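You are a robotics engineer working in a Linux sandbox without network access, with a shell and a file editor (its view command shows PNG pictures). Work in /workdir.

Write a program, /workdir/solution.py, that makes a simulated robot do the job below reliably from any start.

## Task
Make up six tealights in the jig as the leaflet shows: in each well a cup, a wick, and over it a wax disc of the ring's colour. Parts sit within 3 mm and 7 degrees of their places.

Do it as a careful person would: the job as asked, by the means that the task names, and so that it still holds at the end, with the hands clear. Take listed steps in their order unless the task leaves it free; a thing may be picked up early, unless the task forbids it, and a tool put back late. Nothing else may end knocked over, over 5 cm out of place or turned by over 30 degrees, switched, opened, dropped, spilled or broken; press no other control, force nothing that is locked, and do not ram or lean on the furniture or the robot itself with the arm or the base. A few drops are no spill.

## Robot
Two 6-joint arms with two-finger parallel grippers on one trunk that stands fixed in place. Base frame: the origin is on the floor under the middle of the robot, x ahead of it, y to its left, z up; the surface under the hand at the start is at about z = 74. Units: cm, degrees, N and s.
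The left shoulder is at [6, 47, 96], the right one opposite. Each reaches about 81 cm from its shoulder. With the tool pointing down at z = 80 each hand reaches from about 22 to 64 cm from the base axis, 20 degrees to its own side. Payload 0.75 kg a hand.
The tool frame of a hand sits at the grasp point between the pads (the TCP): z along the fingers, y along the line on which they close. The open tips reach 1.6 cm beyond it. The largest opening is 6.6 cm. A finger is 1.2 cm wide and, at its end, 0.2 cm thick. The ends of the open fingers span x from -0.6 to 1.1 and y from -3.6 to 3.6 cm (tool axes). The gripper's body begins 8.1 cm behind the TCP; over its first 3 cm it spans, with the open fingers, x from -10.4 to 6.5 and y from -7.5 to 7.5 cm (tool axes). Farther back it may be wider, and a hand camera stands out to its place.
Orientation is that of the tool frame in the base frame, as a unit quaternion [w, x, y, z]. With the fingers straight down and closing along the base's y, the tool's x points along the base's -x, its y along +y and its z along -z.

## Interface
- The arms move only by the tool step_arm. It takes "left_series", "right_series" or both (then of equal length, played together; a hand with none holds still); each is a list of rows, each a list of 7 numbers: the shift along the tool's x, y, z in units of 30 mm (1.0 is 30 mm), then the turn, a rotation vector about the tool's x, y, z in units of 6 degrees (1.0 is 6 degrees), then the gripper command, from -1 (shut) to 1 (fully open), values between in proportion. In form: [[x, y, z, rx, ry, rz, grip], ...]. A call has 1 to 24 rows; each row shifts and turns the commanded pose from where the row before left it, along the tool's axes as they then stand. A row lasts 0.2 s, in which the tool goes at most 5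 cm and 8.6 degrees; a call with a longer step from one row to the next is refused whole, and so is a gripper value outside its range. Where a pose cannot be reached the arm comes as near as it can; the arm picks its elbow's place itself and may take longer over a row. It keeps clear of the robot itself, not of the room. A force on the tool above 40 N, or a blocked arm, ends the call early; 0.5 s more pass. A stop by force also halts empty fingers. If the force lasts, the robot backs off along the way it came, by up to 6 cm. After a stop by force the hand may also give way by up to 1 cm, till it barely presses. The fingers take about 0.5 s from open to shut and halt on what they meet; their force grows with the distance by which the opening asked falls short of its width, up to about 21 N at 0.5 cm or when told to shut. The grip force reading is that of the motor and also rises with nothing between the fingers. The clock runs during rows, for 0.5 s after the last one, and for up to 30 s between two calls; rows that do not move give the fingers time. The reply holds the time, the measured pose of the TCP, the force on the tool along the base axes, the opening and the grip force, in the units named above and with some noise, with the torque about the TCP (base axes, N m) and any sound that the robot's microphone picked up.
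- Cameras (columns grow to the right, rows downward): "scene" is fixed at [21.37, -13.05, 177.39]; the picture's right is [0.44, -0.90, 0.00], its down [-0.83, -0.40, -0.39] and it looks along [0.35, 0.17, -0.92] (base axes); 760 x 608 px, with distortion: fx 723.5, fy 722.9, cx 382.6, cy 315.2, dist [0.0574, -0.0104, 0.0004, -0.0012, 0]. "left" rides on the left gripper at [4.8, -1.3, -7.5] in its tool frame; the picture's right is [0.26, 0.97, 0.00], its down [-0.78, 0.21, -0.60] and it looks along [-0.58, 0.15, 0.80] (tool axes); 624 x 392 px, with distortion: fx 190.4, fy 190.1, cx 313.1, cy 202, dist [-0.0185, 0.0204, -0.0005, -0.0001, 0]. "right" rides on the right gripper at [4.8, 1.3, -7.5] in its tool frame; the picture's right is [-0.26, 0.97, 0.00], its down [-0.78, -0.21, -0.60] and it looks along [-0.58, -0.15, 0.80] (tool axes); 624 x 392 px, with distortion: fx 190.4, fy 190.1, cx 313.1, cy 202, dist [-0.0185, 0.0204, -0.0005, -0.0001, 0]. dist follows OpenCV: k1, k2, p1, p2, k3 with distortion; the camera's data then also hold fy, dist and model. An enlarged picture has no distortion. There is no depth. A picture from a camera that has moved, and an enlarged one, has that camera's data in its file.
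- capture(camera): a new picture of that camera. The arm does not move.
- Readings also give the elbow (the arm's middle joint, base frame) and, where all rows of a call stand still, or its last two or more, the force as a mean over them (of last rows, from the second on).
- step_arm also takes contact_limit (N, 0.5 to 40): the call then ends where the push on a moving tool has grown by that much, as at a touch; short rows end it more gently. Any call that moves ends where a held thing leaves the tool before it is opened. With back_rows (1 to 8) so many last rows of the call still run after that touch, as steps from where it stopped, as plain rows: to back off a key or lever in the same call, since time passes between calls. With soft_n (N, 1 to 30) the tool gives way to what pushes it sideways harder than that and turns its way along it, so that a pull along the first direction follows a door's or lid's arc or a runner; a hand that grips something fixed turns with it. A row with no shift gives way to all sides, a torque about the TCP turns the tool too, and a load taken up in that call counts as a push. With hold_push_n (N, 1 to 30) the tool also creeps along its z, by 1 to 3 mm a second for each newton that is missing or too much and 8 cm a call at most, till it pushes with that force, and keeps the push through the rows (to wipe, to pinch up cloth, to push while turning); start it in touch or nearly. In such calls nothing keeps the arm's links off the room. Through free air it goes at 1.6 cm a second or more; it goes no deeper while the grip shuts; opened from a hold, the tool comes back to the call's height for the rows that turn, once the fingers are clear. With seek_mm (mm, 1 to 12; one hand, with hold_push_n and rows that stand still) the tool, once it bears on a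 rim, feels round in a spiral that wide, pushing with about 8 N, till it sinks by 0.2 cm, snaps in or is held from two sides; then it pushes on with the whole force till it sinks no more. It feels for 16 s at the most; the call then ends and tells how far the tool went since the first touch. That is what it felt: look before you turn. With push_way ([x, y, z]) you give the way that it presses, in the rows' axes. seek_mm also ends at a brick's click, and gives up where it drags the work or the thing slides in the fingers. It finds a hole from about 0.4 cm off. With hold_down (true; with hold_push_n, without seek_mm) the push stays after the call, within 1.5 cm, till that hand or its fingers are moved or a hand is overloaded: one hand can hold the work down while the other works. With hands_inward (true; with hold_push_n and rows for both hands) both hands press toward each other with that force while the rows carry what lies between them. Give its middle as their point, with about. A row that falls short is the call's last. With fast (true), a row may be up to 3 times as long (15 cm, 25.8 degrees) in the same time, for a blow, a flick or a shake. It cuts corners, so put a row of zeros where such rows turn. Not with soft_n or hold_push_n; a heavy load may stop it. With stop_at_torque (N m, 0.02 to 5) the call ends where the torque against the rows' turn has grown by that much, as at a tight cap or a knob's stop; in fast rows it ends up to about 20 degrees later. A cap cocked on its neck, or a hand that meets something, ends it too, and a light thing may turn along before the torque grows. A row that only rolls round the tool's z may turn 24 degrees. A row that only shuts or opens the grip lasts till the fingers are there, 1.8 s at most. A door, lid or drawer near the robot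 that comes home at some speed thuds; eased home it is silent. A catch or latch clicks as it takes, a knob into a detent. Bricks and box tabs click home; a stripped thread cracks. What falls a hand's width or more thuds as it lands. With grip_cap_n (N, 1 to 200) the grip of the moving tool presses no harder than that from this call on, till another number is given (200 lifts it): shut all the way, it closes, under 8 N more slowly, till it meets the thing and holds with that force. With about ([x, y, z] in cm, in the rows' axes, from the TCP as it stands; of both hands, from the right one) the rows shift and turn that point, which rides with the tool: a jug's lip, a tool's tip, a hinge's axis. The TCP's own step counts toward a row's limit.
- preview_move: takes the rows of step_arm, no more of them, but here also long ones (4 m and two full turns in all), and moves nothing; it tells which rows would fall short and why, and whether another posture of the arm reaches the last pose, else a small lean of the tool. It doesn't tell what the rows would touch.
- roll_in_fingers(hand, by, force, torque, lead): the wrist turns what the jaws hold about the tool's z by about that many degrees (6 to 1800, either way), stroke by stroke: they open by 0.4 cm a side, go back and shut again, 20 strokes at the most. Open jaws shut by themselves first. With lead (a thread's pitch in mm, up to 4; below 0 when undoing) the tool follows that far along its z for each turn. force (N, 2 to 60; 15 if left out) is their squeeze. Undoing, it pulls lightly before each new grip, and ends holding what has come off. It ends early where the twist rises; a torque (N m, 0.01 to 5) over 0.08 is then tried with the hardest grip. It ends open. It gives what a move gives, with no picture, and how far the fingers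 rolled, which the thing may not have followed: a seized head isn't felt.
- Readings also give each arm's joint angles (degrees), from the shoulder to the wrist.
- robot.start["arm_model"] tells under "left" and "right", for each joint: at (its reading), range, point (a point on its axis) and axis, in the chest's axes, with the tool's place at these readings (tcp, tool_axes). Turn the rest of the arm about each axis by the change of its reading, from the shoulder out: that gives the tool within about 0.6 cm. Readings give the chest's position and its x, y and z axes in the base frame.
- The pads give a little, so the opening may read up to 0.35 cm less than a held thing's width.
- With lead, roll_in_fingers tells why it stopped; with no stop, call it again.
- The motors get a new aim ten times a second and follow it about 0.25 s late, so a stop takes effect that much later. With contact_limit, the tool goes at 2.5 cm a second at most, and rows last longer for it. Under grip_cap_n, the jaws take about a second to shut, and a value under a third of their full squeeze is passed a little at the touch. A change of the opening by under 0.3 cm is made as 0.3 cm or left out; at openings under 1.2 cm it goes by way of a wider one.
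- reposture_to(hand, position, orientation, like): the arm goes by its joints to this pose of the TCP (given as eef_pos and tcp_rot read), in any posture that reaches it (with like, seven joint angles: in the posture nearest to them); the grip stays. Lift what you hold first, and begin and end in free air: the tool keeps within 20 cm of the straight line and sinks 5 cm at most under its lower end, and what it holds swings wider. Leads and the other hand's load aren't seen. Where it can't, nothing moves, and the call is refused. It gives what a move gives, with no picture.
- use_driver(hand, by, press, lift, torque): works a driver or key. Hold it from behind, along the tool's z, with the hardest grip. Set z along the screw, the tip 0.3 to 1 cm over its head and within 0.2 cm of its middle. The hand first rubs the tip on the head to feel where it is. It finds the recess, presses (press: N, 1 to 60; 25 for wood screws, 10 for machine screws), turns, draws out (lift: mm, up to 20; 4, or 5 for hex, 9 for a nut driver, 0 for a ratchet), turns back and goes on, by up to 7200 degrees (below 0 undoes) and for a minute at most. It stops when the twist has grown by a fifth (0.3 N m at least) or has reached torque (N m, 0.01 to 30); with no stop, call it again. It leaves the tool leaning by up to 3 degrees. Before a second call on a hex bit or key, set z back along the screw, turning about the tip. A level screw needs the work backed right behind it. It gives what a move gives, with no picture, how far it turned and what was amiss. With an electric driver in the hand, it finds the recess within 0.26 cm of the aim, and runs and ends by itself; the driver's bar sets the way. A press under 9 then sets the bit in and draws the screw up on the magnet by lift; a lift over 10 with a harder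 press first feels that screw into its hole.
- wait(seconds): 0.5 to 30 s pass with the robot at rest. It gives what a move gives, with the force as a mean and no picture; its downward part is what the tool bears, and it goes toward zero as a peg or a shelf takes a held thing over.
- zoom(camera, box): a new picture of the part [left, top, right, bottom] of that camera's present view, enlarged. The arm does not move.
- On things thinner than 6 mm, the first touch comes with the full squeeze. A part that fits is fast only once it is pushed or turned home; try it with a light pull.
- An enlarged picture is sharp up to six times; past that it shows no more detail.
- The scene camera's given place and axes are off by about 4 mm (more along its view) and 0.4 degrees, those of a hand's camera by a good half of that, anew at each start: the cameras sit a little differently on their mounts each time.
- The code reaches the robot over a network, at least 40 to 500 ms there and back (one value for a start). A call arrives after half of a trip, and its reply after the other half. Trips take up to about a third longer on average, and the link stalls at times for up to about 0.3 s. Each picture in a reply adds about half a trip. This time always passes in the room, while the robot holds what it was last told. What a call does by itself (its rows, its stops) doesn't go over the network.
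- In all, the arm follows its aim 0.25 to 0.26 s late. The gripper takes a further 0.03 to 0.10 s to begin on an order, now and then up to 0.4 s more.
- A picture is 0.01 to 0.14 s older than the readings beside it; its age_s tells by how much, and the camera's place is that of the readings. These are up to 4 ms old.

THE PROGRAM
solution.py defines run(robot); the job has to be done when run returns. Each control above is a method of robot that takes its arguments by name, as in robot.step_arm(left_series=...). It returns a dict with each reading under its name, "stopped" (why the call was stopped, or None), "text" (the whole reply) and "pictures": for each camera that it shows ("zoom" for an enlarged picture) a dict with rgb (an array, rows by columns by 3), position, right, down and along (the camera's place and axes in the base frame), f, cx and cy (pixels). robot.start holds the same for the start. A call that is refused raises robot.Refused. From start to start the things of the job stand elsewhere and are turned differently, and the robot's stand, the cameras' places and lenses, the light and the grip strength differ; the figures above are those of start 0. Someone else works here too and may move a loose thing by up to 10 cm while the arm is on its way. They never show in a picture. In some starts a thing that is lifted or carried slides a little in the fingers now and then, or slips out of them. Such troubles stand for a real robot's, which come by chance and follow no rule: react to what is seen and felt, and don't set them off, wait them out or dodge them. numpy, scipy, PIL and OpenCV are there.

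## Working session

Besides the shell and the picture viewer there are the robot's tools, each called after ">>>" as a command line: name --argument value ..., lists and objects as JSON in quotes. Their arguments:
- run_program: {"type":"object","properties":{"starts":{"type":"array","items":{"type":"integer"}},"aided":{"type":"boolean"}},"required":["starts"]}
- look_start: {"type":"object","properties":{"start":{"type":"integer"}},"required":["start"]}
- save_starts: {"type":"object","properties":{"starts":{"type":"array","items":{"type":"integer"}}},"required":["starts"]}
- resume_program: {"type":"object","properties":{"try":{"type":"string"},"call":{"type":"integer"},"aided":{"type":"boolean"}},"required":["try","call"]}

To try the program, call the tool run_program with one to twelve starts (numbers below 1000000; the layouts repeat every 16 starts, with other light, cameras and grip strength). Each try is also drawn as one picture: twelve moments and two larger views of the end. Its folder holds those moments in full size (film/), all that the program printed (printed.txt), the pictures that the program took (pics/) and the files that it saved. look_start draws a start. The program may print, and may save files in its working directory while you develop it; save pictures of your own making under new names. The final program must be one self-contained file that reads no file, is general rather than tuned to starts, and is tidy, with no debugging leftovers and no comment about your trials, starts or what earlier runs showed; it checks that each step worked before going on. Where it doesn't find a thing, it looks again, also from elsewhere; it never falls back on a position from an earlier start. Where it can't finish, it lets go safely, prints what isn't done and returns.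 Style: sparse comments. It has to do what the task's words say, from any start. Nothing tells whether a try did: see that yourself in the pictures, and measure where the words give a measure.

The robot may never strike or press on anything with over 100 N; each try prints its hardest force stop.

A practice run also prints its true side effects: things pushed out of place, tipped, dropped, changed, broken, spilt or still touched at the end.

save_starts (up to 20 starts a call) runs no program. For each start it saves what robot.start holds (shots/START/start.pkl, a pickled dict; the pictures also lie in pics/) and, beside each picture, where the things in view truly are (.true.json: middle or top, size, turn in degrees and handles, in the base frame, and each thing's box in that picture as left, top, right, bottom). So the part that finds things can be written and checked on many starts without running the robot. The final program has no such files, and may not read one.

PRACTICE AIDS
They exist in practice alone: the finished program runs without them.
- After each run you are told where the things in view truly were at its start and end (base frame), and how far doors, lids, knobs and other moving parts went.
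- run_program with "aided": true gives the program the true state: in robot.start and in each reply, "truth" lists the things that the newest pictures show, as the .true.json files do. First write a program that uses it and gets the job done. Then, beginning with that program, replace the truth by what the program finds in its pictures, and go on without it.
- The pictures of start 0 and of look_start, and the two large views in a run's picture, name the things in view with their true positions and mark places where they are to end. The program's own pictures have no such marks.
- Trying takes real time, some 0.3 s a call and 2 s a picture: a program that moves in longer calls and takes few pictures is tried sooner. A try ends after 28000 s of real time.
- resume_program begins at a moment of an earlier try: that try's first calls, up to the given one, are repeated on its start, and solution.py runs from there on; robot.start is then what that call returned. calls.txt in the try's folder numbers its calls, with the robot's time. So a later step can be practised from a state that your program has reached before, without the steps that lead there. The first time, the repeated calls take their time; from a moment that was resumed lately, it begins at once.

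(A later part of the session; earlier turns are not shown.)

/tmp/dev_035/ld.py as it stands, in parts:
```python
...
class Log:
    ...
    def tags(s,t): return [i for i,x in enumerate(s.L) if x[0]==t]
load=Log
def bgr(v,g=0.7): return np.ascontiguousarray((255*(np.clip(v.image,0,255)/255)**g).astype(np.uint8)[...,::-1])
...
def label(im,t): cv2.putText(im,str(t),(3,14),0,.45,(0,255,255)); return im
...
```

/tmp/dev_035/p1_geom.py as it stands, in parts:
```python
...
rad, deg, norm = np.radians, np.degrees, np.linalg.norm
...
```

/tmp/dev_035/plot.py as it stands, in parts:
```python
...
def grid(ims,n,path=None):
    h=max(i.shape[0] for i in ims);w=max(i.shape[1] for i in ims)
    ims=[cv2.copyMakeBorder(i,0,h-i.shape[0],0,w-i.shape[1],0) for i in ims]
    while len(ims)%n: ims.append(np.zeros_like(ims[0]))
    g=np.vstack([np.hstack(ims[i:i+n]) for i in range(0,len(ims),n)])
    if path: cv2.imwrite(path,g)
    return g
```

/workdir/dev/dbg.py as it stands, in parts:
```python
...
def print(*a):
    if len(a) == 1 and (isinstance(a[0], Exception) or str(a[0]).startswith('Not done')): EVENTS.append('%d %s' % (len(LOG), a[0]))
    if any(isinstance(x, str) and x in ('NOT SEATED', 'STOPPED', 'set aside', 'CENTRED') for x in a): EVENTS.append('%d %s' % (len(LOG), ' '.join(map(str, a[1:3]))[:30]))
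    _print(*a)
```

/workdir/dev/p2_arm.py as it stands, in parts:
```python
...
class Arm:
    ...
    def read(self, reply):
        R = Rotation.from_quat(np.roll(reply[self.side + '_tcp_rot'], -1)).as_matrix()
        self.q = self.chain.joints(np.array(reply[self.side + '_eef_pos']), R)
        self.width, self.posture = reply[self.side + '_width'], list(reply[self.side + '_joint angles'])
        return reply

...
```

```bash
cd /workdir && cat dev/p4_parts.py; cat dev/dbg.py; cat dev/e14.py; cat dev/ed.py; cat dev/ld.py; cat dev/lg.sh
```

```text
# ---------------------------------------------------------------- parts

@dataclass(eq=False)
class Shape:
    """A turned part. Its pose is the middle of its underside and the direction of its axis."""
    name: str
    radius: float
    height: float
    circles: tuple
    pinch: float  # how far from its axis the fingers meet
    seat: float  # its height over the floor of a well
    drop: float  # the most that it may fall into its seat

    def outline(self, p, R, view, in_cup=False):
        """Points and tangents of the edges that the view can show; a shiny cup swallows all but stem and hole."""
        axis, eye = R[:, 2], view.position - p
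        sunk = in_cup and axis[2] > 0.96
        front = unit(eye - (eye @ axis) * axis)
        side, above, away = np.cross(axis, front), eye @ axis, eye @ front
        points, tangents = [], []
        for radius, height, kind in self.circles:
            angle = np.linspace(0, 2 * np.pi, int(16 + 22 * radius), endpoint=False)[:, None]
            out = np.cos(angle) * front + np.sin(angle) * side
            point, facing = radius * out + height * axis, np.cos(angle[:, 0]) * away > radius
            mouth = point + (eye - point) * (self.height - height) / max(above - height, 1e-3)
            seen = {'top': facing | (above > height), 'bottom': facing | (above < height),
                    'on top': above > height + 0.2 * away, 'beneath': above < height - 0.2 * away,
                    'inside': norm(mouth - self.height * axis, axis=1) < self.radius - 0.1,
                    'plate': facing | (abs(above) > 0.25 * away)}[kind] & np.full(len(point), kind == 'on top' or not sunk)
            points.append(point[seen])
            tangents.append(np.cross(axis, out)[seen])
        radius, low = (STEM, 0.45) if self is WICK else (self.radius, 0.1)
        if away > 1.5 * radius and not (sunk and self is DISC):
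            count = int(8 * (self.height - low) * away / norm(eye)) + 1
            heights = np.linspace(low, self.height - 0.1, count + 2)[1:-1, None]
            for sign in (-1, 1):
                out = radius / away * front + sign * np.sqrt(1 - (radius / away) ** 2) * side
                points.append(radius * out + heights * axis)
                tangents.append(np.tile(axis, (count, 1)))
        if self is WICK:
            onward = unit(np.cross(side, eye - self.height * axis))
            onward, angle = onward * np.sign(onward @ axis + 1e-9), np.linspace([-1], [1], 4 + int(8 * away / norm(eye)))
            points.append((self.height - STEM) * axis + STEM * (np.cos(angle) * onward + np.sin(angle) * side))
            tangents.append(np.cos(angle) * side - np.sin(angle) * onward)
        points, tangents = p + np.vstack(points), np.vstack(tangents)
        seen = view.shows(points)
        return points[seen], tangents[seen], None


STEM = 0.115
# A cup would be crushed by a grip across it, so it is taken by its wall.
CUP = Shape('cup', 1.84, 1.5,
            ((1.84, 1.5, 'top'), (1.81, 0.03, 'bottom'), (1.77, 0.1, 'inside'), (0.88, 0.15, 'inside')),
            pinch=1.8, seat=0, drop=0.35)
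WICK = Shape('wick', 0.735, 3.4, ((0.735, 0.05, 'plate'),), pinch=0, seat=0.1, drop=0.25)
DISC = Shape('disc', 1.7, 1.2, ((1.7, 1.2, 'top'), (1.7, 0, 'bottom'), (0.22, 1.2, 'on top')),
             pinch=0, seat=0.2, drop=1.1)
SHAPES = CUP, WICK, DISC


@dataclass(eq=False)
class Part:
    shape: Shape
    p: np.ndarray
    R: np.ndarray
    score: float = 0.0
    colour: str = ''
    in_cup: bool = False

    @property
    def axis(self):
        return self.R[:, 2]

    @property
    def middle(self):
        return self.p + self.axis * self.shape.height / 2

    @property
    def tilt(self):
        return angle_between(self.axis, UP)

    def outline(self, p, R, view):
        return self.shape.outline(p, R, view, self.in_cup)

    def surface(self):
        """Points on the part's outside."""
        shape, out = self.shape, heading(np.arange(48) * np.pi / 24) @ self.R.T
        rings = {WICK: [(0, h) for h in np.linspace(0, WICK.height, 18)], CUP: [(CUP.radius, CUP.height)],
                 DISC: [(r, DISC.height) for r in np.linspace(DISC.radius, 0.3, 4)]}[shape]
        return self.p + np.vstack([r * out + h * self.axis for r, h in [(shape.radius, 0)] + rings])

    def carried(self, p, R):
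        """The part moved from a thing's own frame into the base frame."""
        return replace(self, p=p + R @ self.p, R=R @ self.R)

    def relative(self, p, R):
        return self.carried(-R.T @ p, R.T)


def cone(*rings):
    """Directions given as rings of (tilt, count)."""
    return np.vstack([np.sin(rad(tilt)) * heading(np.arange(count) * 2 * np.pi / count) + np.cos(rad(tilt)) * UP
                      for tilt, count in rings])


USUAL = {CUP: cone((0, 1), (24, 8)), DISC: cone((0, 1), (26, 8)), WICK: cone((0, 1), (42, 16), (101, 36))}
RESTING = {CUP: cone((0, 1), (90, 24)), DISC: cone((0, 1), (90, 24)), WICK: cone((0, 1), (101, 36))}
LEANING = {CUP: cone((22, 12), (55, 12)), DISC: cone((25, 12), (55, 12)),
           WICK: cone(*((tilt, int(34 * np.sin(rad(tilt)))) for tilt in (12, 24, 35, 46, 57, 68, 79, 90, 112, 124)))}


def upright(axis):
    """A frame with this z axis and a level y axis."""
    side = unit(np.cross(UP, axis + [1e-4, 0, 0]))
    return np.stack([np.cross(side, axis), side, axis], -1)


def likeness(shape, axes, view, centre, reach, in_cup):
    """A patch of the view, and for each axis and pixel of it how well a part with its middle there fits."""
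    patch, size = view.patch(centre, reach + 0.2, 11), 29
    field = cv2.GaussianBlur(np.dstack([patch.grain()] + [patch.ridges(7)] * (shape is WICK)), (0, 0), 0.8)
    whole, maps = replace(patch, free=np.ones_like(patch.free)), []

    def cells(points):
        return tuple(np.clip(np.round(patch.project(points) - patch.centre).astype(int) + size, 0, 2 * size).T[::-1])

    for axis in axes:
        foot = centre - axis * shape.height / 2
        points, tangents, _ = shape.outline(foot, upright(axis), whole, in_cup)
        template = np.zeros((2 * size + 1, 2 * size + 1, field.shape[2]), np.float32)
        np.add.at(template[..., :2], cells(points), patch.expected_grain(points, tangents) / (len(points) + 10))
        if shape is WICK:
            onward = np.linspace(0.35, 1, 8)[:, None] * unit(axis - (axis @ patch.axes[:, 2]) * patch.axes[:, 2])
            np.add.at(template[..., 2], cells(foot + np.linspace(0.8, 3.2, 20)[:, None] * axis), 0.025)
            np.add.at(template[..., 2], cells(np.vstack([foot - onward, foot + WICK.height * axis + onward])), -0.03)
        maps.append(cv2.matchTemplate(field, template, cv2.TM_CCORR))
    return replace(patch, centre=patch.centre - size), np.array(maps)


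def match(shape, axes, views, centre, reach, count, in_cup=False):
    """The poses within reach of the centre whose outlines best follow the edges. Only a second view gives depth."""
    (patch, scores), *others = [likeness(shape, axes, view, centre, reach + 2.6, in_cup) for view in views]
    rays = np.indices(scores.shape[1:])[::-1].transpose(1, 2, 0) - patch.centre
    rays = np.dstack([rays / patch.f, np.ones(scores.shape[1:])]) @ patch.axes.T
    depths = norm(centre - patch.position) + (np.linspace(-2, 2, 17) if others else np.zeros(1))
    middles, scores = patch.position + depths[:, None, None, None] * rays, scores[:, None]
    for other, maps in others:
        u, v = np.clip(np.round(other.project(middles)).astype(int), 0, maps.shape[1] - 1).transpose(3, 0, 1, 2)
        scores = scores + maps[:, v, u]
    depth, scores, found = scores.argmax(1), scores.max(1) / len(views), []
    for _ in range(count):
        k, v, u = best = np.unravel_index(scores.argmax(), scores.shape)
        foot = middles[depth[best], v, u] - axes[k] * shape.height / 2
        found.append(Part(shape, foot, upright(axes[k]), scores[best], in_cup=in_cup))
        near, alike = (6, 17) if reach < 3 else (12, 181)
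        scores[angle_between(axes, axes[k]) < alike, max(v - near, 0):v + near + 1, max(u - near, 0):u + near + 1] = -1
    return found


def agreement(part, views):
    """How well the edges in the views run along the part's outline, from 0 to 1."""
    values = []
    for view in views:
        patch = view.patch(part.middle, 2.6, min(20, view.f / norm(part.middle - view.position)))
        points, tangents, _ = part.outline(part.p, part.R, patch)
        pixels = tuple(np.round(patch.project(points)[:, ::-1]).astype(int).T)
        values.append(dot(cv2.GaussianBlur(patch.grain(), (0, 0), 0.7)[pixels], patch.expected_grain(points, tangents)))
    values = np.concatenate(values)
    return float(values.sum() / (len(values) + 4 * len(views)))


def refine(part, views, spans=(0.3, 0.18, 0.1, 0.06), stiffness=(4, 4, 4, 10, 10, 10)):
    p, R, _ = align(part.outline, part.p, part.R, views, spans, stiffness)
    part = replace(part, p=p, R=R)
    return replace(part, score=agreement(part, views))


def face(part, view):
    """Log colours over the end of a cup or disc that is turned to the camera."""
    end = part.middle + np.sign(part.axis @ (view.position - part.middle)) * part.axis * part.shape.height / 2
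    points = end + np.linspace(0.55, 1.35, 4)[:, None, None] * (heading(np.arange(16) * np.pi / 8) @ part.R.T)
    return np.log(view.colour(points) + 5)[view.shows(points)]


def colour_name(redness):
    return 'red' if redness > 0.22 else 'green' if redness < -0.14 else 'cream'


def stem_shows(wick, view, on_mat):
    """Whether a pale yellow line runs along the wick and ends at its tip, unlike a mat's brown edge or a scratch."""
    side = np.cross(wick.axis, unit(view.position - wick.middle))
    points = wick.p + np.r_[np.linspace(1, 3.2, 12), 3.6, 3.72, 3.85, 4.2, 4.6][:, None, None] * wick.axis
    points = points + np.array([[-0.3], [0.3], [-0.06], [0], [0.06]]) * unit(side)
    colours, seen = np.log(view.colour(points) + 5), view.shows(points[:, 3])
    red, yellow = colours[..., 0], colours[..., 0] - colours[..., 2]
    brighter, yellower = (x[:, 2:].max(1, keepdims=True) - x[:, :2] for x in (red, yellow))
    if wick.tilt < 10:
        return norm(side) < 0.3 or np.mean(((yellower.max(1) > 0.06) | (brighter.max(1) > 0.6))[:12] & seen[:12]) > 0.3
    stem = seen & (brighter.min(1) > (0.55 if on_mat else -0.04)) & (yellower.min(1) > 0.02) & (yellower.max(1) < 0.3)
    stem &= on_mat | (yellower.min(1) > 0.07)
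    return stem[:12].sum() > max(0.45 * seen[:12].sum(), 2) and (wick.tilt < 60 or stem[12:].sum() < 2)


def ends_show(wick, view):
    """From 0 to 1, how well the foot stands out on both sides and the stem's colour stops at the tip."""
    def differ(a, b):
        step = np.log(view.colour(a) + 5).mean(1) - np.log(view.colour(b) + 5).mean(1)
        change = 0.4 * abs(step.mean(-1)) + np.ptp(step, axis=-1)
        return np.where(view.shows(a).all(1) & view.shows(b).all(1), np.clip(change / 0.12 - 0.25, 0, 1), 0.5)

    sight = unit(view.position - wick.middle)
    side, short = unit(np.cross(wick.axis, sight)), np.array([[-0.06], [0], [0.06]])
    across = np.array([[[-1]], [[1]]]) * side
    foot = differ(*(wick.p + 0.04 * wick.axis + (radius + short) * across for radius in (0.55, 0.95))).min()
    stem, tip = (wick.p + (height + short[None]) * wick.axis for height in (2.4, 3.22))
    beyond = wick.p + WICK.height * wick.axis + (0.25 + short[None]) * np.cross(sight, side)
    return (foot + min(1 - differ(stem, tip)[0], differ(stem, beyond)[0])) / 2


def plausible(part, view, on_mat):
    """Whether the colours fit: wax is even, a cup is uneven and grey."""
    if part.shape is WICK:
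        return stem_shows(part, view, on_mat)
    colours = face(part, view)
    if len(colours) < 16:
        return False
    spread = np.subtract(*np.percentile(colours[:, 1], (88, 12)))
    if part.shape is DISC:
        return spread < (0.08 if view.tool is None else 0.25)
    bright = np.exp(np.percentile(colours[:, 1], 70)) > 0.45 * np.percentile(view.image[::8, ::8, 1], 90)
    return bright and spread > 0.08 and np.ptp(np.median(colours, 0)) < 0.3


def distinct(parts):
    """The best of each cluster of sightings."""
    kept = []
    for part in sorted(parts, key=lambda part: 0.08 * (part.tilt > 10) - part.score):
        if all(norm((part.middle - other.middle)[:2]) > 1.9 for other in kept):
            kept.append(part)
    return kept


# ---- development only
import pickle, time, json
np.set_printoptions(precision=2, suppress=True, linewidth=200)
LOG = []; SENDS = []
def pack(v):
    if isinstance(v, View): return ('view', cv2.imencode('.jpg', np.clip(v.image + .5, 0, 255).astype(np.uint8), [1, 97, cv2.IMWRITE_JPEG_SAMPLING_FACTOR, cv2.IMWRITE_JPEG_SAMPLING_FACTOR_444])[1], v.position, v.axes, v.f, v.centre, np.packbits(v.free))
    if isinstance(v, Part): return ('part', v.shape.name, v.p, v.R, v.score, v.colour, v.in_cup)
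    if isinstance(v, list): return [pack(x) for x in v]
    return v
def keep(tag, **kw):
    LOG.append((tag, {k: pack(v) for k, v in kw.items()}))
def dump():
    keep('sends', s=tuple(SENDS))
    pickle.dump(LOG, open('log.pkl', 'wb'))
def say(*a):
    print('%4d %5.0f' % (len(LOG), NOW[0]), *[('%.2f' % x if isinstance(x, (float, np.floating)) else x) for x in a])
NOW = [0, None]; LAST = [None, None]
def wrapm(cls, name, after):
    f = getattr(cls, name)
    def g(self, *a, **k):
        r = f(self, *a, **k); after(self, r, *a, **k); return r
    setattr(cls, name, g)
def _read(s, r, *a): NOW[0] = r.get('t', NOW[0]); NOW[1] = r
wrapm(Arm, 'read', _read)
wrapm(Arm, 'look', lambda s, v, *a: keep('look', v=v, side=s.side, tool=s.pose(), width=s.width, t=NOW[0]))
wrapm(Scene, 'look', lambda s, v, *a: keep('scene', v=v))
Part.__repr__ = lambda s: '<%s%s %s t%.0f@%.0f s%.2f>' % (s.colour[:1], s.shape.name, s.p, s.tilt, deg(np.arctan2(s.axis[1], s.axis[0])), s.score)
def truth(robot):
    return robot.capture(camera='scene').get('truth')
def trace():
    def ident(s, r, part, views, *a): say('  ident', r, 'hover %.2f' % s.table.hover(r)); keep('ident', part=r, prior=part, n=len(views))
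    wrapm(Bench, 'identify', ident)
    fi = Job.inspect
    fl = locate
    def loc(held, views):
        LAST[1] = fl(held, views); return LAST[1]
    fr = refine
    def ref(*a, **k):
        LAST[0] = fr(*a, **k); return LAST[0]
    globals()['locate'], globals()['refine'] = loc, ref
    def insp(s, arm, *a):
        held = s.held; LAST[1] = None
        try: fi(s, arm, *a)
        finally:
            if LAST[1]: told(arm, held, LAST[1])
    def told(arm, held, r):
        say('  held', r.p, 'beta %.0f' % angle_between(r.axis, -UP), 'd', r.p - held.p, '%.1f deg' % angle_between(r.axis, held.axis), 's%.2f' % r.score, 'w', arm.width)
        keep('held', part=r.carried(*arm.pose()), prior=held.carried(*arm.pose()))
    Job.inspect = insp
    def cg(s, r, arm, part, *a):
        w = r[2]; r = r[:2]; h = part.relative(*r); say('  grasp', arm.side, 'DIA' if part.shape is WICK and w > 1 else 'FACE' if part.shape is WICK and abs(h.axis[1]) > .7 else '', 'tilt %.0f beta %.0f' % (angle_between(r[1][:, 2], -UP), angle_between(h.axis, -UP)), h.p, 'q', deg(arm.solve(*r)).round(), 'room', s.table.room(r[0][None], r[1][None], (w, w + SPARE)))
    wrapm(Job, 'choose_grasp', cg)
    def st(s, r, p, *a, point=np.zeros(3), **k):
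        t, R = s.pose(); say('    settle', (10 * (t + R @ point - p)).round(1), a, NOW[1][s.side + '_ft_force'])
    wrapm(Arm, 'settle', st)
    fc = Bench.claim
    def sd(s, part, views):
        well = s.well_under(part); LAST[0] = None; seat = well is not None and s.seat(part.shape, well); r = fc(s, part, views); fit = LAST[0]
        if fit:
            say('SEATED' if r else 'NOT SEATED', well, fit, 'off', fit.middle - seat.middle); keep('claim', part=fit, ok=r)
        return r
    Bench.claim = sd
    def sv(s, r):
        say('survey', s.jig.p, deg(s.jig.yaw), [int(sum(p.shape is h and p.score > .5 for p in s.loose)) for h in SHAPES], [len(s.lacking(h)) for h in SHAPES])
        keep('survey', loose=s.loose, jig=(s.jig.p, s.jig.R), colours=s.colours, white=s.white)
        if not any(t == 'table' for t, _ in LOG): keep('table', floor=s.table.floor.astype('f4'), fixed=s.table.fixed.astype('f4'), back=s.table.back)
    wrapm(Bench, 'survey', sv)
    fs = Arm.send
    def send(s, commands, **k):
        try: fs(s, commands, **k)
        except Stopped as e: say('STOPPED', e); raise
        finally: SENDS.append((len(LOG), s.side, len(commands), s.aim, s.command, s.q, s.lag(s.q), NOW[1][s.side + '_ft_force']))
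    Arm.send = send
    wrapm(Job, 'centre_disc', lambda *a: say('CENTRED', 'disc'))
    def sa(s, r, arm): say('set aside')
    wrapm(Job, 'set_aside', sa)
    def stroked(s, r, arm, point, way, length, hooked):
        say('stroke', point, way[:2], length, hooked, 'from', s.jig.p, deg(s.jig.yaw))
    wrapm(Job, 'stroke', stroked)
    f = Bench.fit_jig
    def fj(s, view, p, R, extra=(), **k):
        r = f(s, view, p, R, extra, **k)
        if len(extra): say('  jig d', r[0] - p, '%.2f deg q%.2f' % (deg(rotvec(r[1] @ R.T)[2]), r[2]))
        return r
    Bench.fit_jig = fj
    def cal(s, r):
        q, position, axes = (np.array(c) for c in zip(*s.sightings)); p, R = s.camera(q); spin = rotvec(R @ np.swapaxes(axes, 1, 2))
        shift = p - position + np.cross(spin, 12 * axes[..., 2])
        say('cal', s.side, len(q), deg(q[-1]).round(), 'rms mm %.2f deg %.2f' % (10 * shift.std(), deg(spin.std())))
    wrapm(Arm, 'calibrate', cal)

def summary(job):
    print(' ' * 2000)
    print('t %.0f' % NOW[0], 'placed', len(job.placed), 'events:', '; '.join(EVENTS).replace('NOT SEATED', 'NS').replace('set aside', 'SA')[:600])
EVENTS = []
_print = print
def print(*a):
    if len(a) == 1 and (isinstance(a[0], Exception) or str(a[0]).startswith('Not done')): EVENTS.append('%d %s' % (len(LOG), a[0]))
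    if any(isinstance(x, str) and x in ('NOT SEATED', 'STOPPED', 'set aside', 'CENTRED') for x in a): EVENTS.append('%d %s' % (len(LOG), ' '.join(map(str, a[1:3]))[:30]))
    _print(*a)
def run(robot):
  try:
    job=Job(robot); trace()
    job.do()
    keep('end',v=job.scene.look(job.jig.bounds(1)))
    summary(job)
  finally: dump()
import glob
def _f(f): return glob.glob('/workdir/dev/'+f+'*')[0] if not f.endswith('.py') else '/workdir/dev/'+f
def sub(f, a, b):
    f=_f(f); s=open(f).read(); assert s.count(a)==1,(f,a,s.count(a)); open(f,'w').write(s.replace(a,b))
def cut(f, a, b, new):
    f=_f(f); s=open(f).read(); i=s.index(a); j=s.index(b,i) if b else len(s); open(f,'w').write(s[:i]+new+s[j:])
import pickle,sys,glob,time,numpy as np,cv2
sys.path.insert(0,'/workdir/dev')
from plot import *
import os
for f in sorted(glob.glob('/workdir/dev/p[0-9]_*.py')): exec(compile(open(f).read(),f,'exec'))
np.set_printoptions(precision=2,suppress=True,linewidth=220)
Part.__repr__ = lambda s: '<%s%s %s t%.0f@%.0f s%.2f>' % (s.colour[:1], s.shape.name, s.p, s.tilt, deg(np.arctan2(s.axis[1], s.axis[0])), s.score)
def unpack(v):
    if isinstance(v,list): return [unpack(x) for x in v]
    if isinstance(v,tuple) and len(v) and isinstance(v[0],str):
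        if v[0]=='part': return Part({'cup':CUP,'wick':WICK,'disc':DISC}[v[1]],*v[2:])
        if v[0]=='view':
            im=v[1] if v[1].ndim==3 else cv2.imdecode(v[1],1); sh=im.shape[:2]
            return View(im.astype(np.float32),*v[2:6],np.unpackbits(v[6])[:sh[0]*sh[1]].reshape(sh) if len(v)>6 else np.pad(np.ones(np.subtract(sh,6),np.uint8),3))
    return v
class Log:
    def __init__(s,run): s.L=pickle.load(open(glob.glob(f'/workdir/runs/{run}*/log.pkl')[0],'rb'))
    def __len__(s): return len(s.L)
    def __getitem__(s,i):
        d={k:unpack(v) for k,v in s.L[i][1].items()}
        if 'tool' in d: d['v'].tool=d['tool']
        return d
    def tags(s,t): return [i for i,x in enumerate(s.L) if x[0]==t]
load=Log
def bgr(v,g=0.7): return np.ascontiguousarray((255*(np.clip(v.image,0,255)/255)**g).astype(np.uint8)[...,::-1])
def dots(im,v,P,c=(0,0,255),r=1):
    for u in v.project(np.reshape(P,(-1,3))): cv2.circle(im,(int(round(u[0]*8)),int(round(u[1]*8))),r*8,c,-1,cv2.LINE_AA,3)
    return im
def label(im,t): cv2.putText(im,str(t),(3,14),0,.45,(0,255,255)); return im
def show(L,items,path,n=4,half=2.8,scale=62,raw=False):
    """items: (look index, part index or Part or None)"""
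    ims=[]
    for i,j in items:
        v=L[i]['v']; part=L[j]['part'] if isinstance(j,int) else j
        if isinstance(part,Part): pv=v.patch(part.middle,half,scale)
        else: pv=v.patch(part,half,scale)
        im=bgr(pv); im[pv.free==0]=(im[pv.free==0]*0.75).astype(np.uint8)
        if isinstance(part,Part) and not raw: dots(im,pv,part.shape.outline(part.p,part.R,pv)[0])
        ims.append(label(im,'%d %s'%(i,'%.2f'%agreement(part,[v]) if isinstance(part,Part) else '')))
    grid(ims,n,path)
def rh_map(items,rs,hs):
    """edge strength along circles (r,h) about the part's axis; items: (view, p, R)"""
    out=np.zeros((len(hs),len(rs))); ang=np.linspace(0,2*np.pi,90,endpoint=False)
    for v,p,R in items:
        o=heading(ang)@R.T; t=heading(ang+np.pi/2)@R.T
        for a,h in enumerate(hs):
            P=p+h*R[:,2]+rs[:,None,None]*o
            n=unit(np.cross(P-v.position,t))
            c=norm(v.colour(P+0.015*n)-v.colour(P-0.015*n),axis=-1); c=c/(c+20)
            out[a]+=(c*v.shows(P)).mean(1)
    return out/len(items)
def rh_show(M,rs,hs,k=4):
    im=cv2.resize((255*(M-M.min())/np.ptp(M)).astype(np.uint8),None,fx=k,fy=k,interpolation=cv2.INTER_CUBIC); im=cv2.cvtColor(im,8)[::-1].copy()
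    from scipy.ndimage import maximum_filter
    pk=np.argwhere((M==maximum_filter(M,9))&(M>M.min()+0.45*np.ptp(M)))
    for a,b in pk: cv2.putText(im,'%.2f,%.2f'%(rs[b],hs[a]),(max(0,b*k-70),max(10,im.shape[0]-a*k-6)),0,.4,(0,255,255))
    print([(round(rs[b],3),round(hs[a],2),round(M[a,b],2)) for a,b in pk])
    return im
def tile(L,i,c=None,part=None,half=2.4,scale=58,g=0.85):
    while L.L[i][0] not in ('look','scene','end'): i+=1
    v=L[i]['v']
    if c is None: c=part.middle if part else L[i]['tool'][0]+L[i]['tool'][1]@[0.1,0,2.6]
    pv=v.patch(np.array(c,float),half,scale); im=bgr(pv,g); im[pv.free==0]=(im[pv.free==0]*0.75).astype(np.uint8)
    if part: dots(im,pv,part.outline(part.p,part.R,pv)[0])
    return label(im,'%d %s'%(i,'%.2f'%agreement(part,[v]) if part else ''))
def bench(L,k=0):
    b=Bench.__new__(Bench); s=L[L.tags('survey')[k]]; t=L[L.tags('table')[0]]
    b.jig=Jig(); b.jig.p,b.jig.R=s['jig']; b.stacks=[{} for _ in range(6)]; b.doubted=[]; b.loose=[]; b.white=s['white']; b.colours=s['colours']
    T=Table.__new__(Table); T.jig=b.jig; T.floor=t['floor'].astype(float).round(2); T.fixed=t['fixed'].astype(float).round(2); T.sure=cv2.erode(T.floor,np.ones((5,5))); b.table=T; T.back=t['back']
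    T.points=np.dstack([T.CORNER+np.indices(T.CELLS).transpose(1,2,0)*T.PITCH,np.full(T.CELLS,T.MAT_TOP)]); T.off_mat=T.distances(T.floor==TABLE); T.near=T.far=T.fixed
    return b
def truth(start,name):
    import json
    return [t for t in json.load(open(f'/workdir/shots/{start%16}/pics/000_scene.true.json'))['things'] if name in t['name']]
#!/bin/sh
# lg.sh run from to
awk -v a=$2 -v b=$3 '{ if ($1 ~ /^[0-9]+$/) n=$1; if (n>=a && n<=b) print }' /workdir/runs/$1/printed.txt | grep -v "^  *$\|^t [0-9]" | sed 's/   */ /g' | cut -c1-150
```

```bash
cd /workdir && grep -n "STOPPED\|set aside\|left the tool\|held up\|survey" runs/036_start19/printed.txt | head -40; ls runs/036_start19; cat dev/p3_see.py | head -120
```

```text
1:  21    41 survey [56.63 -3.79 76.2 ] -0.60 [6, 6, 6] [6, 6, 6]
34:  63   356 STOPPED stopped in row 1 (left hand): the held thing left the tool; the commanded pose is now the measured one
35:stopped in row 1 (left hand): the held thing left the tool; the commanded pose is now the measured one
38:  67   380 survey [33.65 -0.09 76.2 ] 7.30 [6, 6, 6] [6, 6, 6]
45:the left hand is held up
48:  81   438 set aside
49:  83   444 survey [33.65 -0.09 76.2 ] 7.29 [6, 6, 6] [6, 6, 6]
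57:the left hand is held up
60:  97   508 set aside
61:  99   514 survey [33.65 -0.09 76.2 ] 7.30 [6, 6, 6] [6, 6, 6]
68:the left hand is held up
71: 113   573 set aside
72: 115   578 survey [33.65 -0.09 76.2 ] 7.30 [6, 6, 6] [6, 6, 6]
80:the left hand is held up
81: 126   636 STOPPED stopped in row 8 (left hand): the force on the tool passed its limit at 436 N (the readings are from after the stop); the commanded pose is now the measured one
85: 129   652 set aside
86: 131   657 survey [33.65 -0.09 76.2 ] 7.29 [6, 6, 6] [6, 6, 6]
135: 222   905 survey [33.65 -0.09 76.2 ] 7.31 [1, 6, 6] [1, 6, 6]
180: 287  1207 set aside
207: 325  1383 set aside
216: 337  1436 set aside
225: 349  1494 set aside
303: 454  1861 set aside
322:t 2021 placed 18 events: 63 STOPPED stopped in row 1 (left; 63 stopped in row 1 (left hand): the held thing left the tool; the commanded pose is now the measured one; 65 no cup there; 78 the left hand is held up; 81 SA; 94 the left hand is held up; 97 SA; 110 the left hand is held up; 113 SA; 126 the left hand is held up; 126 STOPPED stopped in row 8 (left; 126 stopped in row 8 (left hand): the force on the tool passed its limit at 436 N (the readings are from after the stop); the commanded pose is now the measured one; 129 SA; 202 no cup there; 287 SA; 325 SA; 337 SA; 349 SA; 454 SA
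calls.txt
film
film.png
log.pkl
pics
printed.txt
solution.py


# ---------------------------------------------------------------- pictures

def camera_axes(picture):
    return Rotation.from_matrix(np.array([picture['right'], picture['down'], picture['along']]).T).as_matrix()


def frame(lens, position, axes, points):
    """The box in a camera's plain picture that holds the points."""
    size = np.array(lens['rgb'].shape[1::-1], float)
    if points is None:
        return [0.0, 0.0, *size.tolist()]
    X = (np.reshape(points, (-1, 3)) - position) @ axes
    uv = X[:, :2] / np.maximum(X[:, 2:], 1) * lens['f'] + [lens['cx'], lens['cy']]
    low, high = np.clip(uv.min(0), 0, size), np.clip(uv.max(0), 0, size)
    half = size / 2 * np.clip(((high - low) / size).max(), 1 / 6, 1)
    middle = np.clip((low + high) / 2, half, size - half)
    return np.r_[middle - half, middle + half].tolist()


def cube(centre, half):
    return centre + half * (np.indices((2, 2, 2)).reshape(3, -1).T * 2 - 1)


@dataclass
class View:
    """An undistorted picture and the camera's place in the base frame."""
    image: np.ndarray
    position: np.ndarray
    axes: np.ndarray
    f: float
    centre: np.ndarray
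    free: np.ndarray
    tool: tuple = None

    @classmethod
    def of(cls, picture, position, axes):
        image = cv2.GaussianBlur(picture['rgb'].astype(np.float32), (0, 0), 0.8)
        free = np.pad(np.ones(np.subtract(image.shape[:2], 6), np.uint8), 3)
        return cls(image, position, axes, picture['f'], np.array([picture['cx'], picture['cy']]), free)

    def without(self, corners, margin):
        """The view but for what lies behind a convex body."""
        hull = cv2.convexHull(np.clip(self.project(corners), -2e4, 2e4).round().astype(np.int32))
        border = int(2 * margin * self.f / norm(corners.mean(0) - self.position)) + 3
        free = cv2.fillConvexPoly(self.free.copy(), hull, 0)
        return replace(self, free=cv2.polylines(free, [hull], True, 0, border))

    def relative(self, p, R):
        return replace(self, position=R.T @ (self.position - p), axes=R.T @ self.axes)

    def project(self, points):
        X = (points - self.position) @ self.axes
        return X[..., :2] / np.maximum(X[..., 2:], 0.1) * self.f + self.centre

    def shows(self, points):
        uv = np.clip(self.project(points), 0, np.subtract(self.free.shape[::-1], 1)).astype(int)
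        return self.free[uv[..., 1], uv[..., 0]] > 0

    def colour(self, points):
        """Colours at a two-dimensional array of points."""
        uv = self.project(points).astype(np.float32)
        return cv2.remap(self.image, uv[..., 0], uv[..., 1], cv2.INTER_LINEAR, borderMode=cv2.BORDER_REPLICATE)

    def patch(self, centre, half, scale):
        """The view as a camera in the same place would see it, looking at the centre with so many pixels a cm."""
        ray, size = centre - self.position, int(half * scale)
        axes, f = swing(self.axes[:, 2], ray) @ self.axes, scale * norm(ray)
        pixels = np.indices((2 * size + 1,) * 2)[::-1].transpose(1, 2, 0) - size
        points = centre + pixels @ axes.T[:2] / scale
        sharp = self.image
        if self.f > 1.5 * f:
            sharp = cv2.GaussianBlur(sharp, (0, 0), 0.4 * self.f / f)
        uv = self.project(points).astype(np.float32)
        image = cv2.remap(sharp, uv[..., 0], uv[..., 1], cv2.INTER_LINEAR, borderMode=cv2.BORDER_REPLICATE)
        return View(image, self.position, axes, f, np.array([size, size]), self.shows(points).astype(np.uint8))

    def grain(self):
        """The direction of the edges as a field of doubled angles, nearly regardless of their contrast."""
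        root = np.sqrt(self.image + 10)
        gx, gy = (cv2.Sobel(root, cv2.CV_32F, *order, scale=1 / 8) for order in ((1, 0), (0, 1)))
        field = np.dstack([dot(gx, gx) - dot(gy, gy), 2 * dot(gx, gy)])
        return field / (norm(field, axis=-1, keepdims=True) + 0.02) * self.free[..., None]

    def expected_grain(self, points, tangents):
        along = self.project(points + 0.01 * tangents) - self.project(points)
        return -heading(2 * np.arctan2(along[:, 1], along[:, 0]))[:, :2]

    def ridges(self, width):
        """How much each pixel is paler or yellower than what lies to both sides of it, from 0 to 1."""
        red, _, blue = np.log(self.image + 5).transpose(2, 0, 1)
        brush = cv2.getStructuringElement(cv2.MORPH_ELLIPSE, (width, width))
        return np.clip(cv2.morphologyEx(3 * red - 2 * blue, cv2.MORPH_TOPHAT, brush) / 0.35, 0, 1) * self.free

    def edges(self, points, normals, span, polarity=None):
        """Offset along each normal to the best edge within the span, and that edge's contrast."""
        step = max(np.median(norm(points - self.position, axis=-1)) / self.f / 2, span / 16)
        count = int(span / step) + 1
        t = np.arange(-count - 2, count + 3) * step
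        profile = self.colour(points[:, None] + t[:, None] * normals[:, None])
        if polarity is None:
            contrast = norm(profile[:, 4:] - profile[:, :-4], axis=-1)
        else:
            value = profile[..., :2].max(-1)
            contrast = np.maximum((value[:, 4:] - value[:, :-4]) * polarity[:, None], 0)
        t = t[2:-2]
        peak = np.zeros_like(contrast)
        peak[:, 1:-1] = (contrast[:, 1:-1] >= contrast[:, 2:]) & (contrast[:, 1:-1] > contrast[:, :-2])
        merit = peak * contrast / (contrast + 25) * (1 - 0.4 * (t / t[-1]) ** 2)
        best, rows = np.clip(merit.argmax(1), 1, len(t) - 2), np.arange(len(points))
        a, b, c = contrast[rows, best - 1], contrast[rows, best], contrast[rows, best + 1]
        offset = t[best] + step * np.clip(0.5 * (a - c) / np.minimum(a - 2 * b + c, -1e-6), -0.5, 0.5)
        return offset, b * peak[rows, best] * self.shows(points)


def align(outline, p, R, views, spans, stiffness):
    """Move a thing's pose till its outline lies on the edges in the views. Also gives the share that matched."""
    p0, R0, stiffness = p, R, np.diag(stiffness)
    for span in spans:
```

```bash
cd /workdir && sh dev/lg.sh 036_start19 55 135; grep -n "" runs/036_start19/calls.txt | sed -n '330,350p' | cut -c1-200
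```

```text
 55 315 cal right 9 [ 40. 25. -40. 37. 87. -67.] rms mm 0.18 deg 0.06
 56 319 cal right 10 [ 58. 52. -83. 4. 41. -89.] rms mm 0.18 deg 0.06
 58 332 ident <cup [45.72 31.16 74.92] t0@-7 s0.72> hover 0.02
 59 332 grasp left tilt 0 beta 0 [ 0.08 -1.8 2.3 ] q [-20. 47. -92. 1. 43. -6.] room [0.58]
 59 343 settle [ 0.1 -0.3 0.3] (0.1, 0.06, 6) [-5.3, 1.5, -1.3]
 61 350 held [ 0.3 -1.8 2.39] beta 1 d [0.24 0. 0.07] 1.6 deg s0.70 w 0.13
 63 356 STOPPED stopped in row 1 (left hand): the held thing left the tool; the commanded pose is now the measured one
stopped in row 1 (left hand): the held thing left the tool; the commanded pose is now the measured one
 63 366 settle [ 1.3 -1.7 0.7] (0.3, 0.08, 4) [-4.0, 4.1, -1.0]
no cup there
 67 380 survey [33.65 -0.09 76.2 ] 7.30 [6, 6, 6] [6, 6, 6]
 70 387 ident <cup [41.49 12.45 74.56] t18@-93 s0.67> hover -0.02
 71 387 grasp left tilt 18 beta 0 [ 0.08 -1.8 2.3 ] q [-49. 26. -52. 14. 76. -2.] room [0.47]
 71 395 settle [0.6 0. 0.2] (0.1, 0.06, 6) [-1.5, 2.5, 2.3]
 73 402 held [ 0.25 -1.83 2.28] beta 1 d [ 0.13 -0.03 -0.04] 1.2 deg s0.61 w 0.13
 76 408 held [ 0.32 -1.79 2.3 ] beta 3 d [0.07 0.05 0.02] 2.3 deg s0.62 w 0.13
 78 408 jig d [-0.01 0.01 -0.01] -0.02 deg q0.39
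the left hand is held up
 78 431 settle [ 2.4 -0.8 -0.4] (0.3, 0.08, 4) [-2.7, 2.1, -0.5]
 80 438 ident <cup [36.3 24.62 73.96] t0@32 s0.68> hover -0.04
 81 438 set aside
 83 444 survey [33.65 -0.09 76.2 ] 7.29 [6, 6, 6] [6, 6, 6]
 86 451 ident <cup [36.31 24.62 73.97] t0@10 s0.62> hover -0.03
 87 451 grasp left tilt 0 beta 0 [ 0.08 -1.8 2.3 ] q [ -35. 51. -103. 1. 36. 5.] room [0.58]
 87 459 settle [-0.4 0.5 -0.3] (0.1, 0.06, 6) [-4.8, 3.6, 3.6]
 89 466 held [ 0.14 -1.82 2.37] beta 5 d [ 0.13 -0.02 0.09] 4.5 deg s0.69 w 0.10
 92 472 held [ 0.29 -1.79 2.33] beta 1 d [ 0.15 0.03 -0.04] 6.2 deg s0.67 w 0.10
 94 472 jig d [-0. 0.01 0.02] -0.04 deg q0.37
 94 486 settle [-1.6 -2.9 2.5] (0.06, 0.15, 10) [1.7, -3.4, 0.1]
the left hand is held up
 94 501 settle [ 0.1 0. -0.4] (0.3, 0.08, 4) [-7.6, 4.6, 3.3]
 96 508 ident <cup [36.02 24.74 74.02] t0@-12 s0.70> hover 0.02
 97 508 set aside
 99 514 survey [33.65 -0.09 76.2 ] 7.30 [6, 6, 6] [6, 6, 6]
 102 521 ident <cup [36.05 24.76 73.98] t0@-22 s0.63> hover -0.02
 103 521 grasp left tilt 0 beta 0 [ 0.08 -1.8 2.3 ] q [ -35. 52. -104. 1. 36. -3.] room [0.58]
 103 529 settle [-0.4 0.6 -0. ] (0.1, 0.06, 6) [-2.8, 2.4, 0.7]
 105 536 held [ 0.06 -1.82 2.41] beta 8 d [ 0.07 -0.02 0.11] 7.6 deg s0.64 w 0.13
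 108 542 held [ 0.11 -1.8 2.44] beta 7 d [0.05 0.02 0.03] 1.6 deg s0.57 w 0.13
 110 542 jig d [ 0.01 0.02 -0.01] 0.02 deg q0.37
the left hand is held up
 110 566 settle [ 1.3 -0.2 -0.5] (0.3, 0.08, 4) [-7.2, 5.1, 2.1]
 112 573 ident <cup [36.13 24.83 73.98] t0@-11 s0.68> hover -0.02
 113 573 set aside
 115 578 survey [33.65 -0.09 76.2 ] 7.30 [6, 6, 6] [6, 6, 6]
 118 585 ident <cup [36.11 24.83 73.98] t0@17 s0.61> hover -0.02
 119 585 grasp left tilt 0 beta 0 [ 0.08 -1.8 2.3 ] q [ -35. 52. -104. 1. 36. 3.] room [0.58]
 119 594 settle [0.7 0.2 0. ] (0.1, 0.06, 6) [1.1, -1.4, -2.0]
 121 602 held [ 0.18 -1.81 2.34] beta 2 d [ 0.09 -0.01 0.04] 1.1 deg s0.65 w 0.13
 124 608 held [ 0.3 -1.79 2.38] beta 2 d [0.12 0.03 0.04] 3.7 deg s0.65 w 0.13
 126 608 jig d [-0.02 -0.01 -0.01] -0.01 deg q0.36
 126 622 settle [-0.3 -3.6 4.2] (0.06, 0.15, 10) [-0.4, 2.0, 3.0]
the left hand is held up
 126 636 STOPPED stopped in row 8 (left hand): the force on the tool passed its limit at 436 N (the readings are from after the stop); the commanded p
stopped in row 8 (left hand): the force on the tool passed its limit at 436 N (the readings are from after the stop); the commanded pose is now the me
 126 644 settle [ 0.8 -0.7 -0.7] (0.3, 0.08, 4) [-5.8, 4.3, 3.2]
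 128 652 ident <cup [31.44 26.86 74. ] t0@-53 s0.73> hover -0.00
 129 652 set aside
 131 657 survey [33.65 -0.09 76.2 ] 7.29 [6, 6, 6] [6, 6, 6]
 134 664 ident <cup [31.43 26.84 73.99] t0@-76 s0.64> hover -0.01
 135 664 grasp left tilt 8 beta 7 [-0.13 -1.8 2.37] q [ -36. 54. -110. 1. 40. -2.] room [0.58]
 135 671 settle [ 0.1 0.2 -0.5] (0.1, 0.06, 6) [-5.3, 4.4, 3.5]
330:330 596.0 s step_arm
331:331 598.8 s step_arm
332:332 600.2 s step_arm
333:333 600.3 s zoom
334:334 601.7 s step_arm
335:335 601.8 s zoom
336:336 606.2 s step_arm
337:337 606.3 s zoom
338:338 607.7 s step_arm
339:339 607.8 s zoom
340:340 608.2 s zoom
341:341 611.2 s step_arm
342:342 612.2 s step_arm
343:343 613.2 s step_arm
344:344 614.1 s step_arm
345:345 615.1 s step_arm
346:346 616.1 s step_arm
347:347 617.1 s step_arm
348:348 618.1 s step_arm
349:349 619.0 s step_arm
350:350 620.0 s step_arm
```

```bash
cd /workdir && ls runs | tail -50 | tr '\n' ' '; echo; grep -c "STOPPED.*left the tool" runs/0[23]*/printed.txt | grep -v ":0"
```

```text
008_start7 008_start9 009_start10 009_start9 010_start11 010_start9 011_start10 012_start0 012_start21 012_start42 013_start0 014_start0 015_start35 016_start3 017_start3 018_start3 019_start4 020_start4 021_start4 022_start0 022_start1 022_start4 023_start1 023_start4 024_start0 024_start3 024_start4 025_start4 026_start4 027_start4 028_start4 029_start4 030_start3 031_start3 032_start4 033_start0 033_start11 033_start3 033_start4 033_start6 033_start9 034_start0 035_start19 035_start20 035_start25 035_start27 036_start19 036_start20 036_start25 036_start27 
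runs/036_start19/printed.txt:2
```

```bash
cd /workdir && grep -o "passed its limit at [0-9]* N" runs/*/printed.txt | sort | uniq | awk '{print $1, $5}' | sed 's/runs.//; s/.printed.txt:passed//' | tr '\n' ';'; echo; grep -h "survey" runs/03[3-6]*/printed.txt | awk '{$1=$1};1' | cut -c1-90 | awk '$2<70' ; cat > /tmp/t41.py <<'E'
exec(open('/workdir/dev/ld.py').read())
L=load('036_start19')
S=L.L[L.tags('sends')[0]][1]['s']
for s in S:
    if s[0]==126: print(s[2], deg(s[5]).round(1), s[7])
E
python3 /tmp/t41.py
```

```text
005_start0 40;024_start0 40;024_start3 44;024_start3 56;033_start6 40;035_start27 40;036_start19 436;
21 11 survey [51.15 10.58 76.2 ] -30.83 [6, 6, 6] [6, 6, 6]
21 12 survey [46.97 3.94 76.2 ] -84.45 [6, 6, 6] [6, 6, 6]
21 12 survey [56.79 -4.27 76.2 ] -0.75 [6, 6, 6] [6, 6, 6]
21 11 survey [45.83 -2.85 76.2 ] -1.80 [6, 6, 6] [6, 6, 6]
21 12 survey [58.73 -3.36 76.2 ] -16.83 [6, 6, 6] [6, 6, 6]
21 38 survey [49.4 -4.01 76.2 ] 81.68 [6, 6, 6] [6, 6, 6]
21 41 survey [56.63 -3.78 76.2 ] -0.60 [6, 6, 6] [6, 6, 6]
21 13 survey [45.85 -2.71 76.2 ] -1.70 [5, 6, 6] [6, 6, 6]
21 11 survey [49.09 -3.27 76.2 ] 82.23 [6, 6, 6] [6, 6, 6]
21 11 survey [47.66 4.14 76.2 ] -85.00 [6, 6, 6] [6, 6, 6]
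21 41 survey [56.63 -3.79 76.2 ] -0.60 [6, 6, 6] [6, 6, 6]
21 13 survey [45.83 -2.72 76.2 ] -1.70 [6, 6, 6] [6, 6, 6]
21 11 survey [49.09 -3.27 76.2 ] 82.23 [6, 6, 6] [6, 6, 6]
21 12 survey [47.66 4.14 76.2 ] -85.00 [6, 6, 6] [6, 6, 6]
9 [-64.3  39.7 -72.5   1.4  52.6  -6.4] [3.4, -6.2, 10.2]
2 [-64.3  39.7 -72.6   1.5  52.5  -6.5] [3.8, -9.5, 10.7]
2 [-64.2  39.8 -72.8   1.1  52.3  -6.5] [2.9, -7.2, 10.6]
2 [-64.1  39.9 -73.2   1.   51.8  -6.3] [4.8, -13.3, 15.3]
2 [-64.1  40.1 -73.7   0.9  51.2  -6.3] [4.2, -13.7, 15.6]
2 [-64.2  40.1 -73.8   0.9  51.1  -6.5] [3.9, -10.6, 15.9]
2 [-64.1  40.1 -73.8   0.8  51.2  -6.4] [3.9, -12.0, 16.4]
2 [-64.   40.2 -73.9   0.5  51.1  -6.4] [4.1, -14.4, 16.9]
2 [-64.   40.2 -73.8   0.3  51.2  -6.5] [4.2, -14.9, 16.4]
2 [-63.9  40.2 -73.9   0.   51.1  -6.4] [2.6, -13.1, 16.4]
2 [-63.7  40.3 -74.1  -0.4  50.9  -6.4] [2.4, -12.8, 16.2]
1 [-63.8  40.3 -74.   -0.4  51.   -6.5] [-0.4, 2.0, 3.0]
6 [-63.6  40.4 -74.9  -0.7  48.5  -6.3] [2.5, -8.5, 15.2]
2 [-63.6  40.5 -75.2  -0.7  48.1  -6.4] [4.1, -10.7, 17.9]
2 [-63.6  40.8 -75.7  -0.9  47.5  -6.3] [4.3, -12.4, 21.6]
2 [-63.6  40.8 -75.8  -0.9  47.2  -6.4] [3.7, -11.6, 22.0]
1 [-63.6  40.8 -75.7  -1.   47.4  -6.5] [1.2, -3.2, 2.1]
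6 [-63.5  43.8 -75.5  -0.8  50.3  -6.6] [0.1, 1.1, -5.5]
18 [ -35.    59.5 -104.5    1.1   41.2    0.9] [0.7, -0.5, 3.3]
8 [ -34.4   55.9 -105.2    3.8   36.     1.5] [1.5, -1.1, 3.9]
6 [ -34.6   59.8 -104.4    3.5   40.5    1.7] [-0.7, -0.1, -6.8]
10 [ -32.5   66.3 -115.8    0.7   36.6    5.8] [0.5, -1.3, 3.8]
8 [ -32.4   58.9 -116.9    1.    28.9    5.7] [1.8, -1.3, 3.3]
2 [ -32.5   57.9 -116.     0.9   28.9    5.8] [-5.8, 4.3, 3.2]
2 [ -32.5   57.9 -115.9    0.9   29.     5.8] [-4.1, 3.0, 3.3]
10 [ -32.6   66.3 -115.8    0.6   36.5    5.9] [-1.7, 0.1, -6.9]
5 [ -39.9   65.3 -114.3    1.4   37.2   -2. ] [-6.1, 5.7, 1.2]
```

```bash
cd /workdir && sh dev/lg.sh 036_start19 195 235; cat > /tmp/t42.py <<'E'
exec(open('/workdir/dev/ld.py').read())
L=load('036_start19')
ims=[]
for i in (77,93,109,125):
    v=L[i]['v']; ims.append(label(cv2.resize(bgr(v),(624,392)),i))
for i in (126,127):
    v=L[i]['v']; ims.append(label(cv2.resize(bgr(v),(624,392)),i))
grid(ims,2,'/tmp/a.png')
E
python3 /tmp/t42.py
```

```text
 195 874 held [0.97 1.81 2.32] beta 29 d [ 0.01 0.02 -0.06] 0.2 deg s0.57 w 0.18
 197 874 jig d [0.04 0. 0.01] 0.06 deg q0.72
 197 882 settle [ 0.1 -0.5 0.7] (0.06, 0.15, 10) [-3.8, 6.9, -2.2]
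 197 883 settle [-0.1 -0.3 0.2] (0.12, 0.1, 3) [0.2, -3.1, 4.4]
 199 891 SEATED 2 <cup [34.14 -3.34 75.58] t2@-172 s0.74> off [0.02 0.01 0. ]
no cup there
 222 905 survey [33.65 -0.09 76.2 ] 7.31 [1, 6, 6] [1, 6, 6]
 225 942 ident <cup [27.36 38.56 74.08] t0@5 s0.70> hover 0.08
 226 942 grasp left tilt 8 beta 8 [-0.13 1.8 2.37] q [ -28. 65. -131. 1. 30. -1.] room [0.58]
 226 949 settle [-0.3 -0.2 -0.6] (0.1, 0.06, 6) [-2.6, 2.0, 4.5]
 228 956 held [-0.01 1.82 2.32] beta 12 d [0.14 0.02 0.01] 4.3 deg s0.58 w 0.16
 231 966 held [0.22 1.78 2.4 ] beta 6 d [ 0.23 -0.03 0.09] 6.1 deg s0.57 w 0.16
 233 966 jig d [0.02 0.04 0.02] -0.03 deg q0.65
 233 980 settle [-0.4 -0.8 1.5] (0.06, 0.15, 10) [2.6, -4.6, -1.1]
 233 981 settle [-0.3 0.3 -0.2] (0.12, 0.1, 3) [2.7, -5.0, 2.6]
 235 990 SEATED 4 <cup [40.61 -2.45 75.66] t2@17 s0.76> off [0. 0.04 0.08]
```

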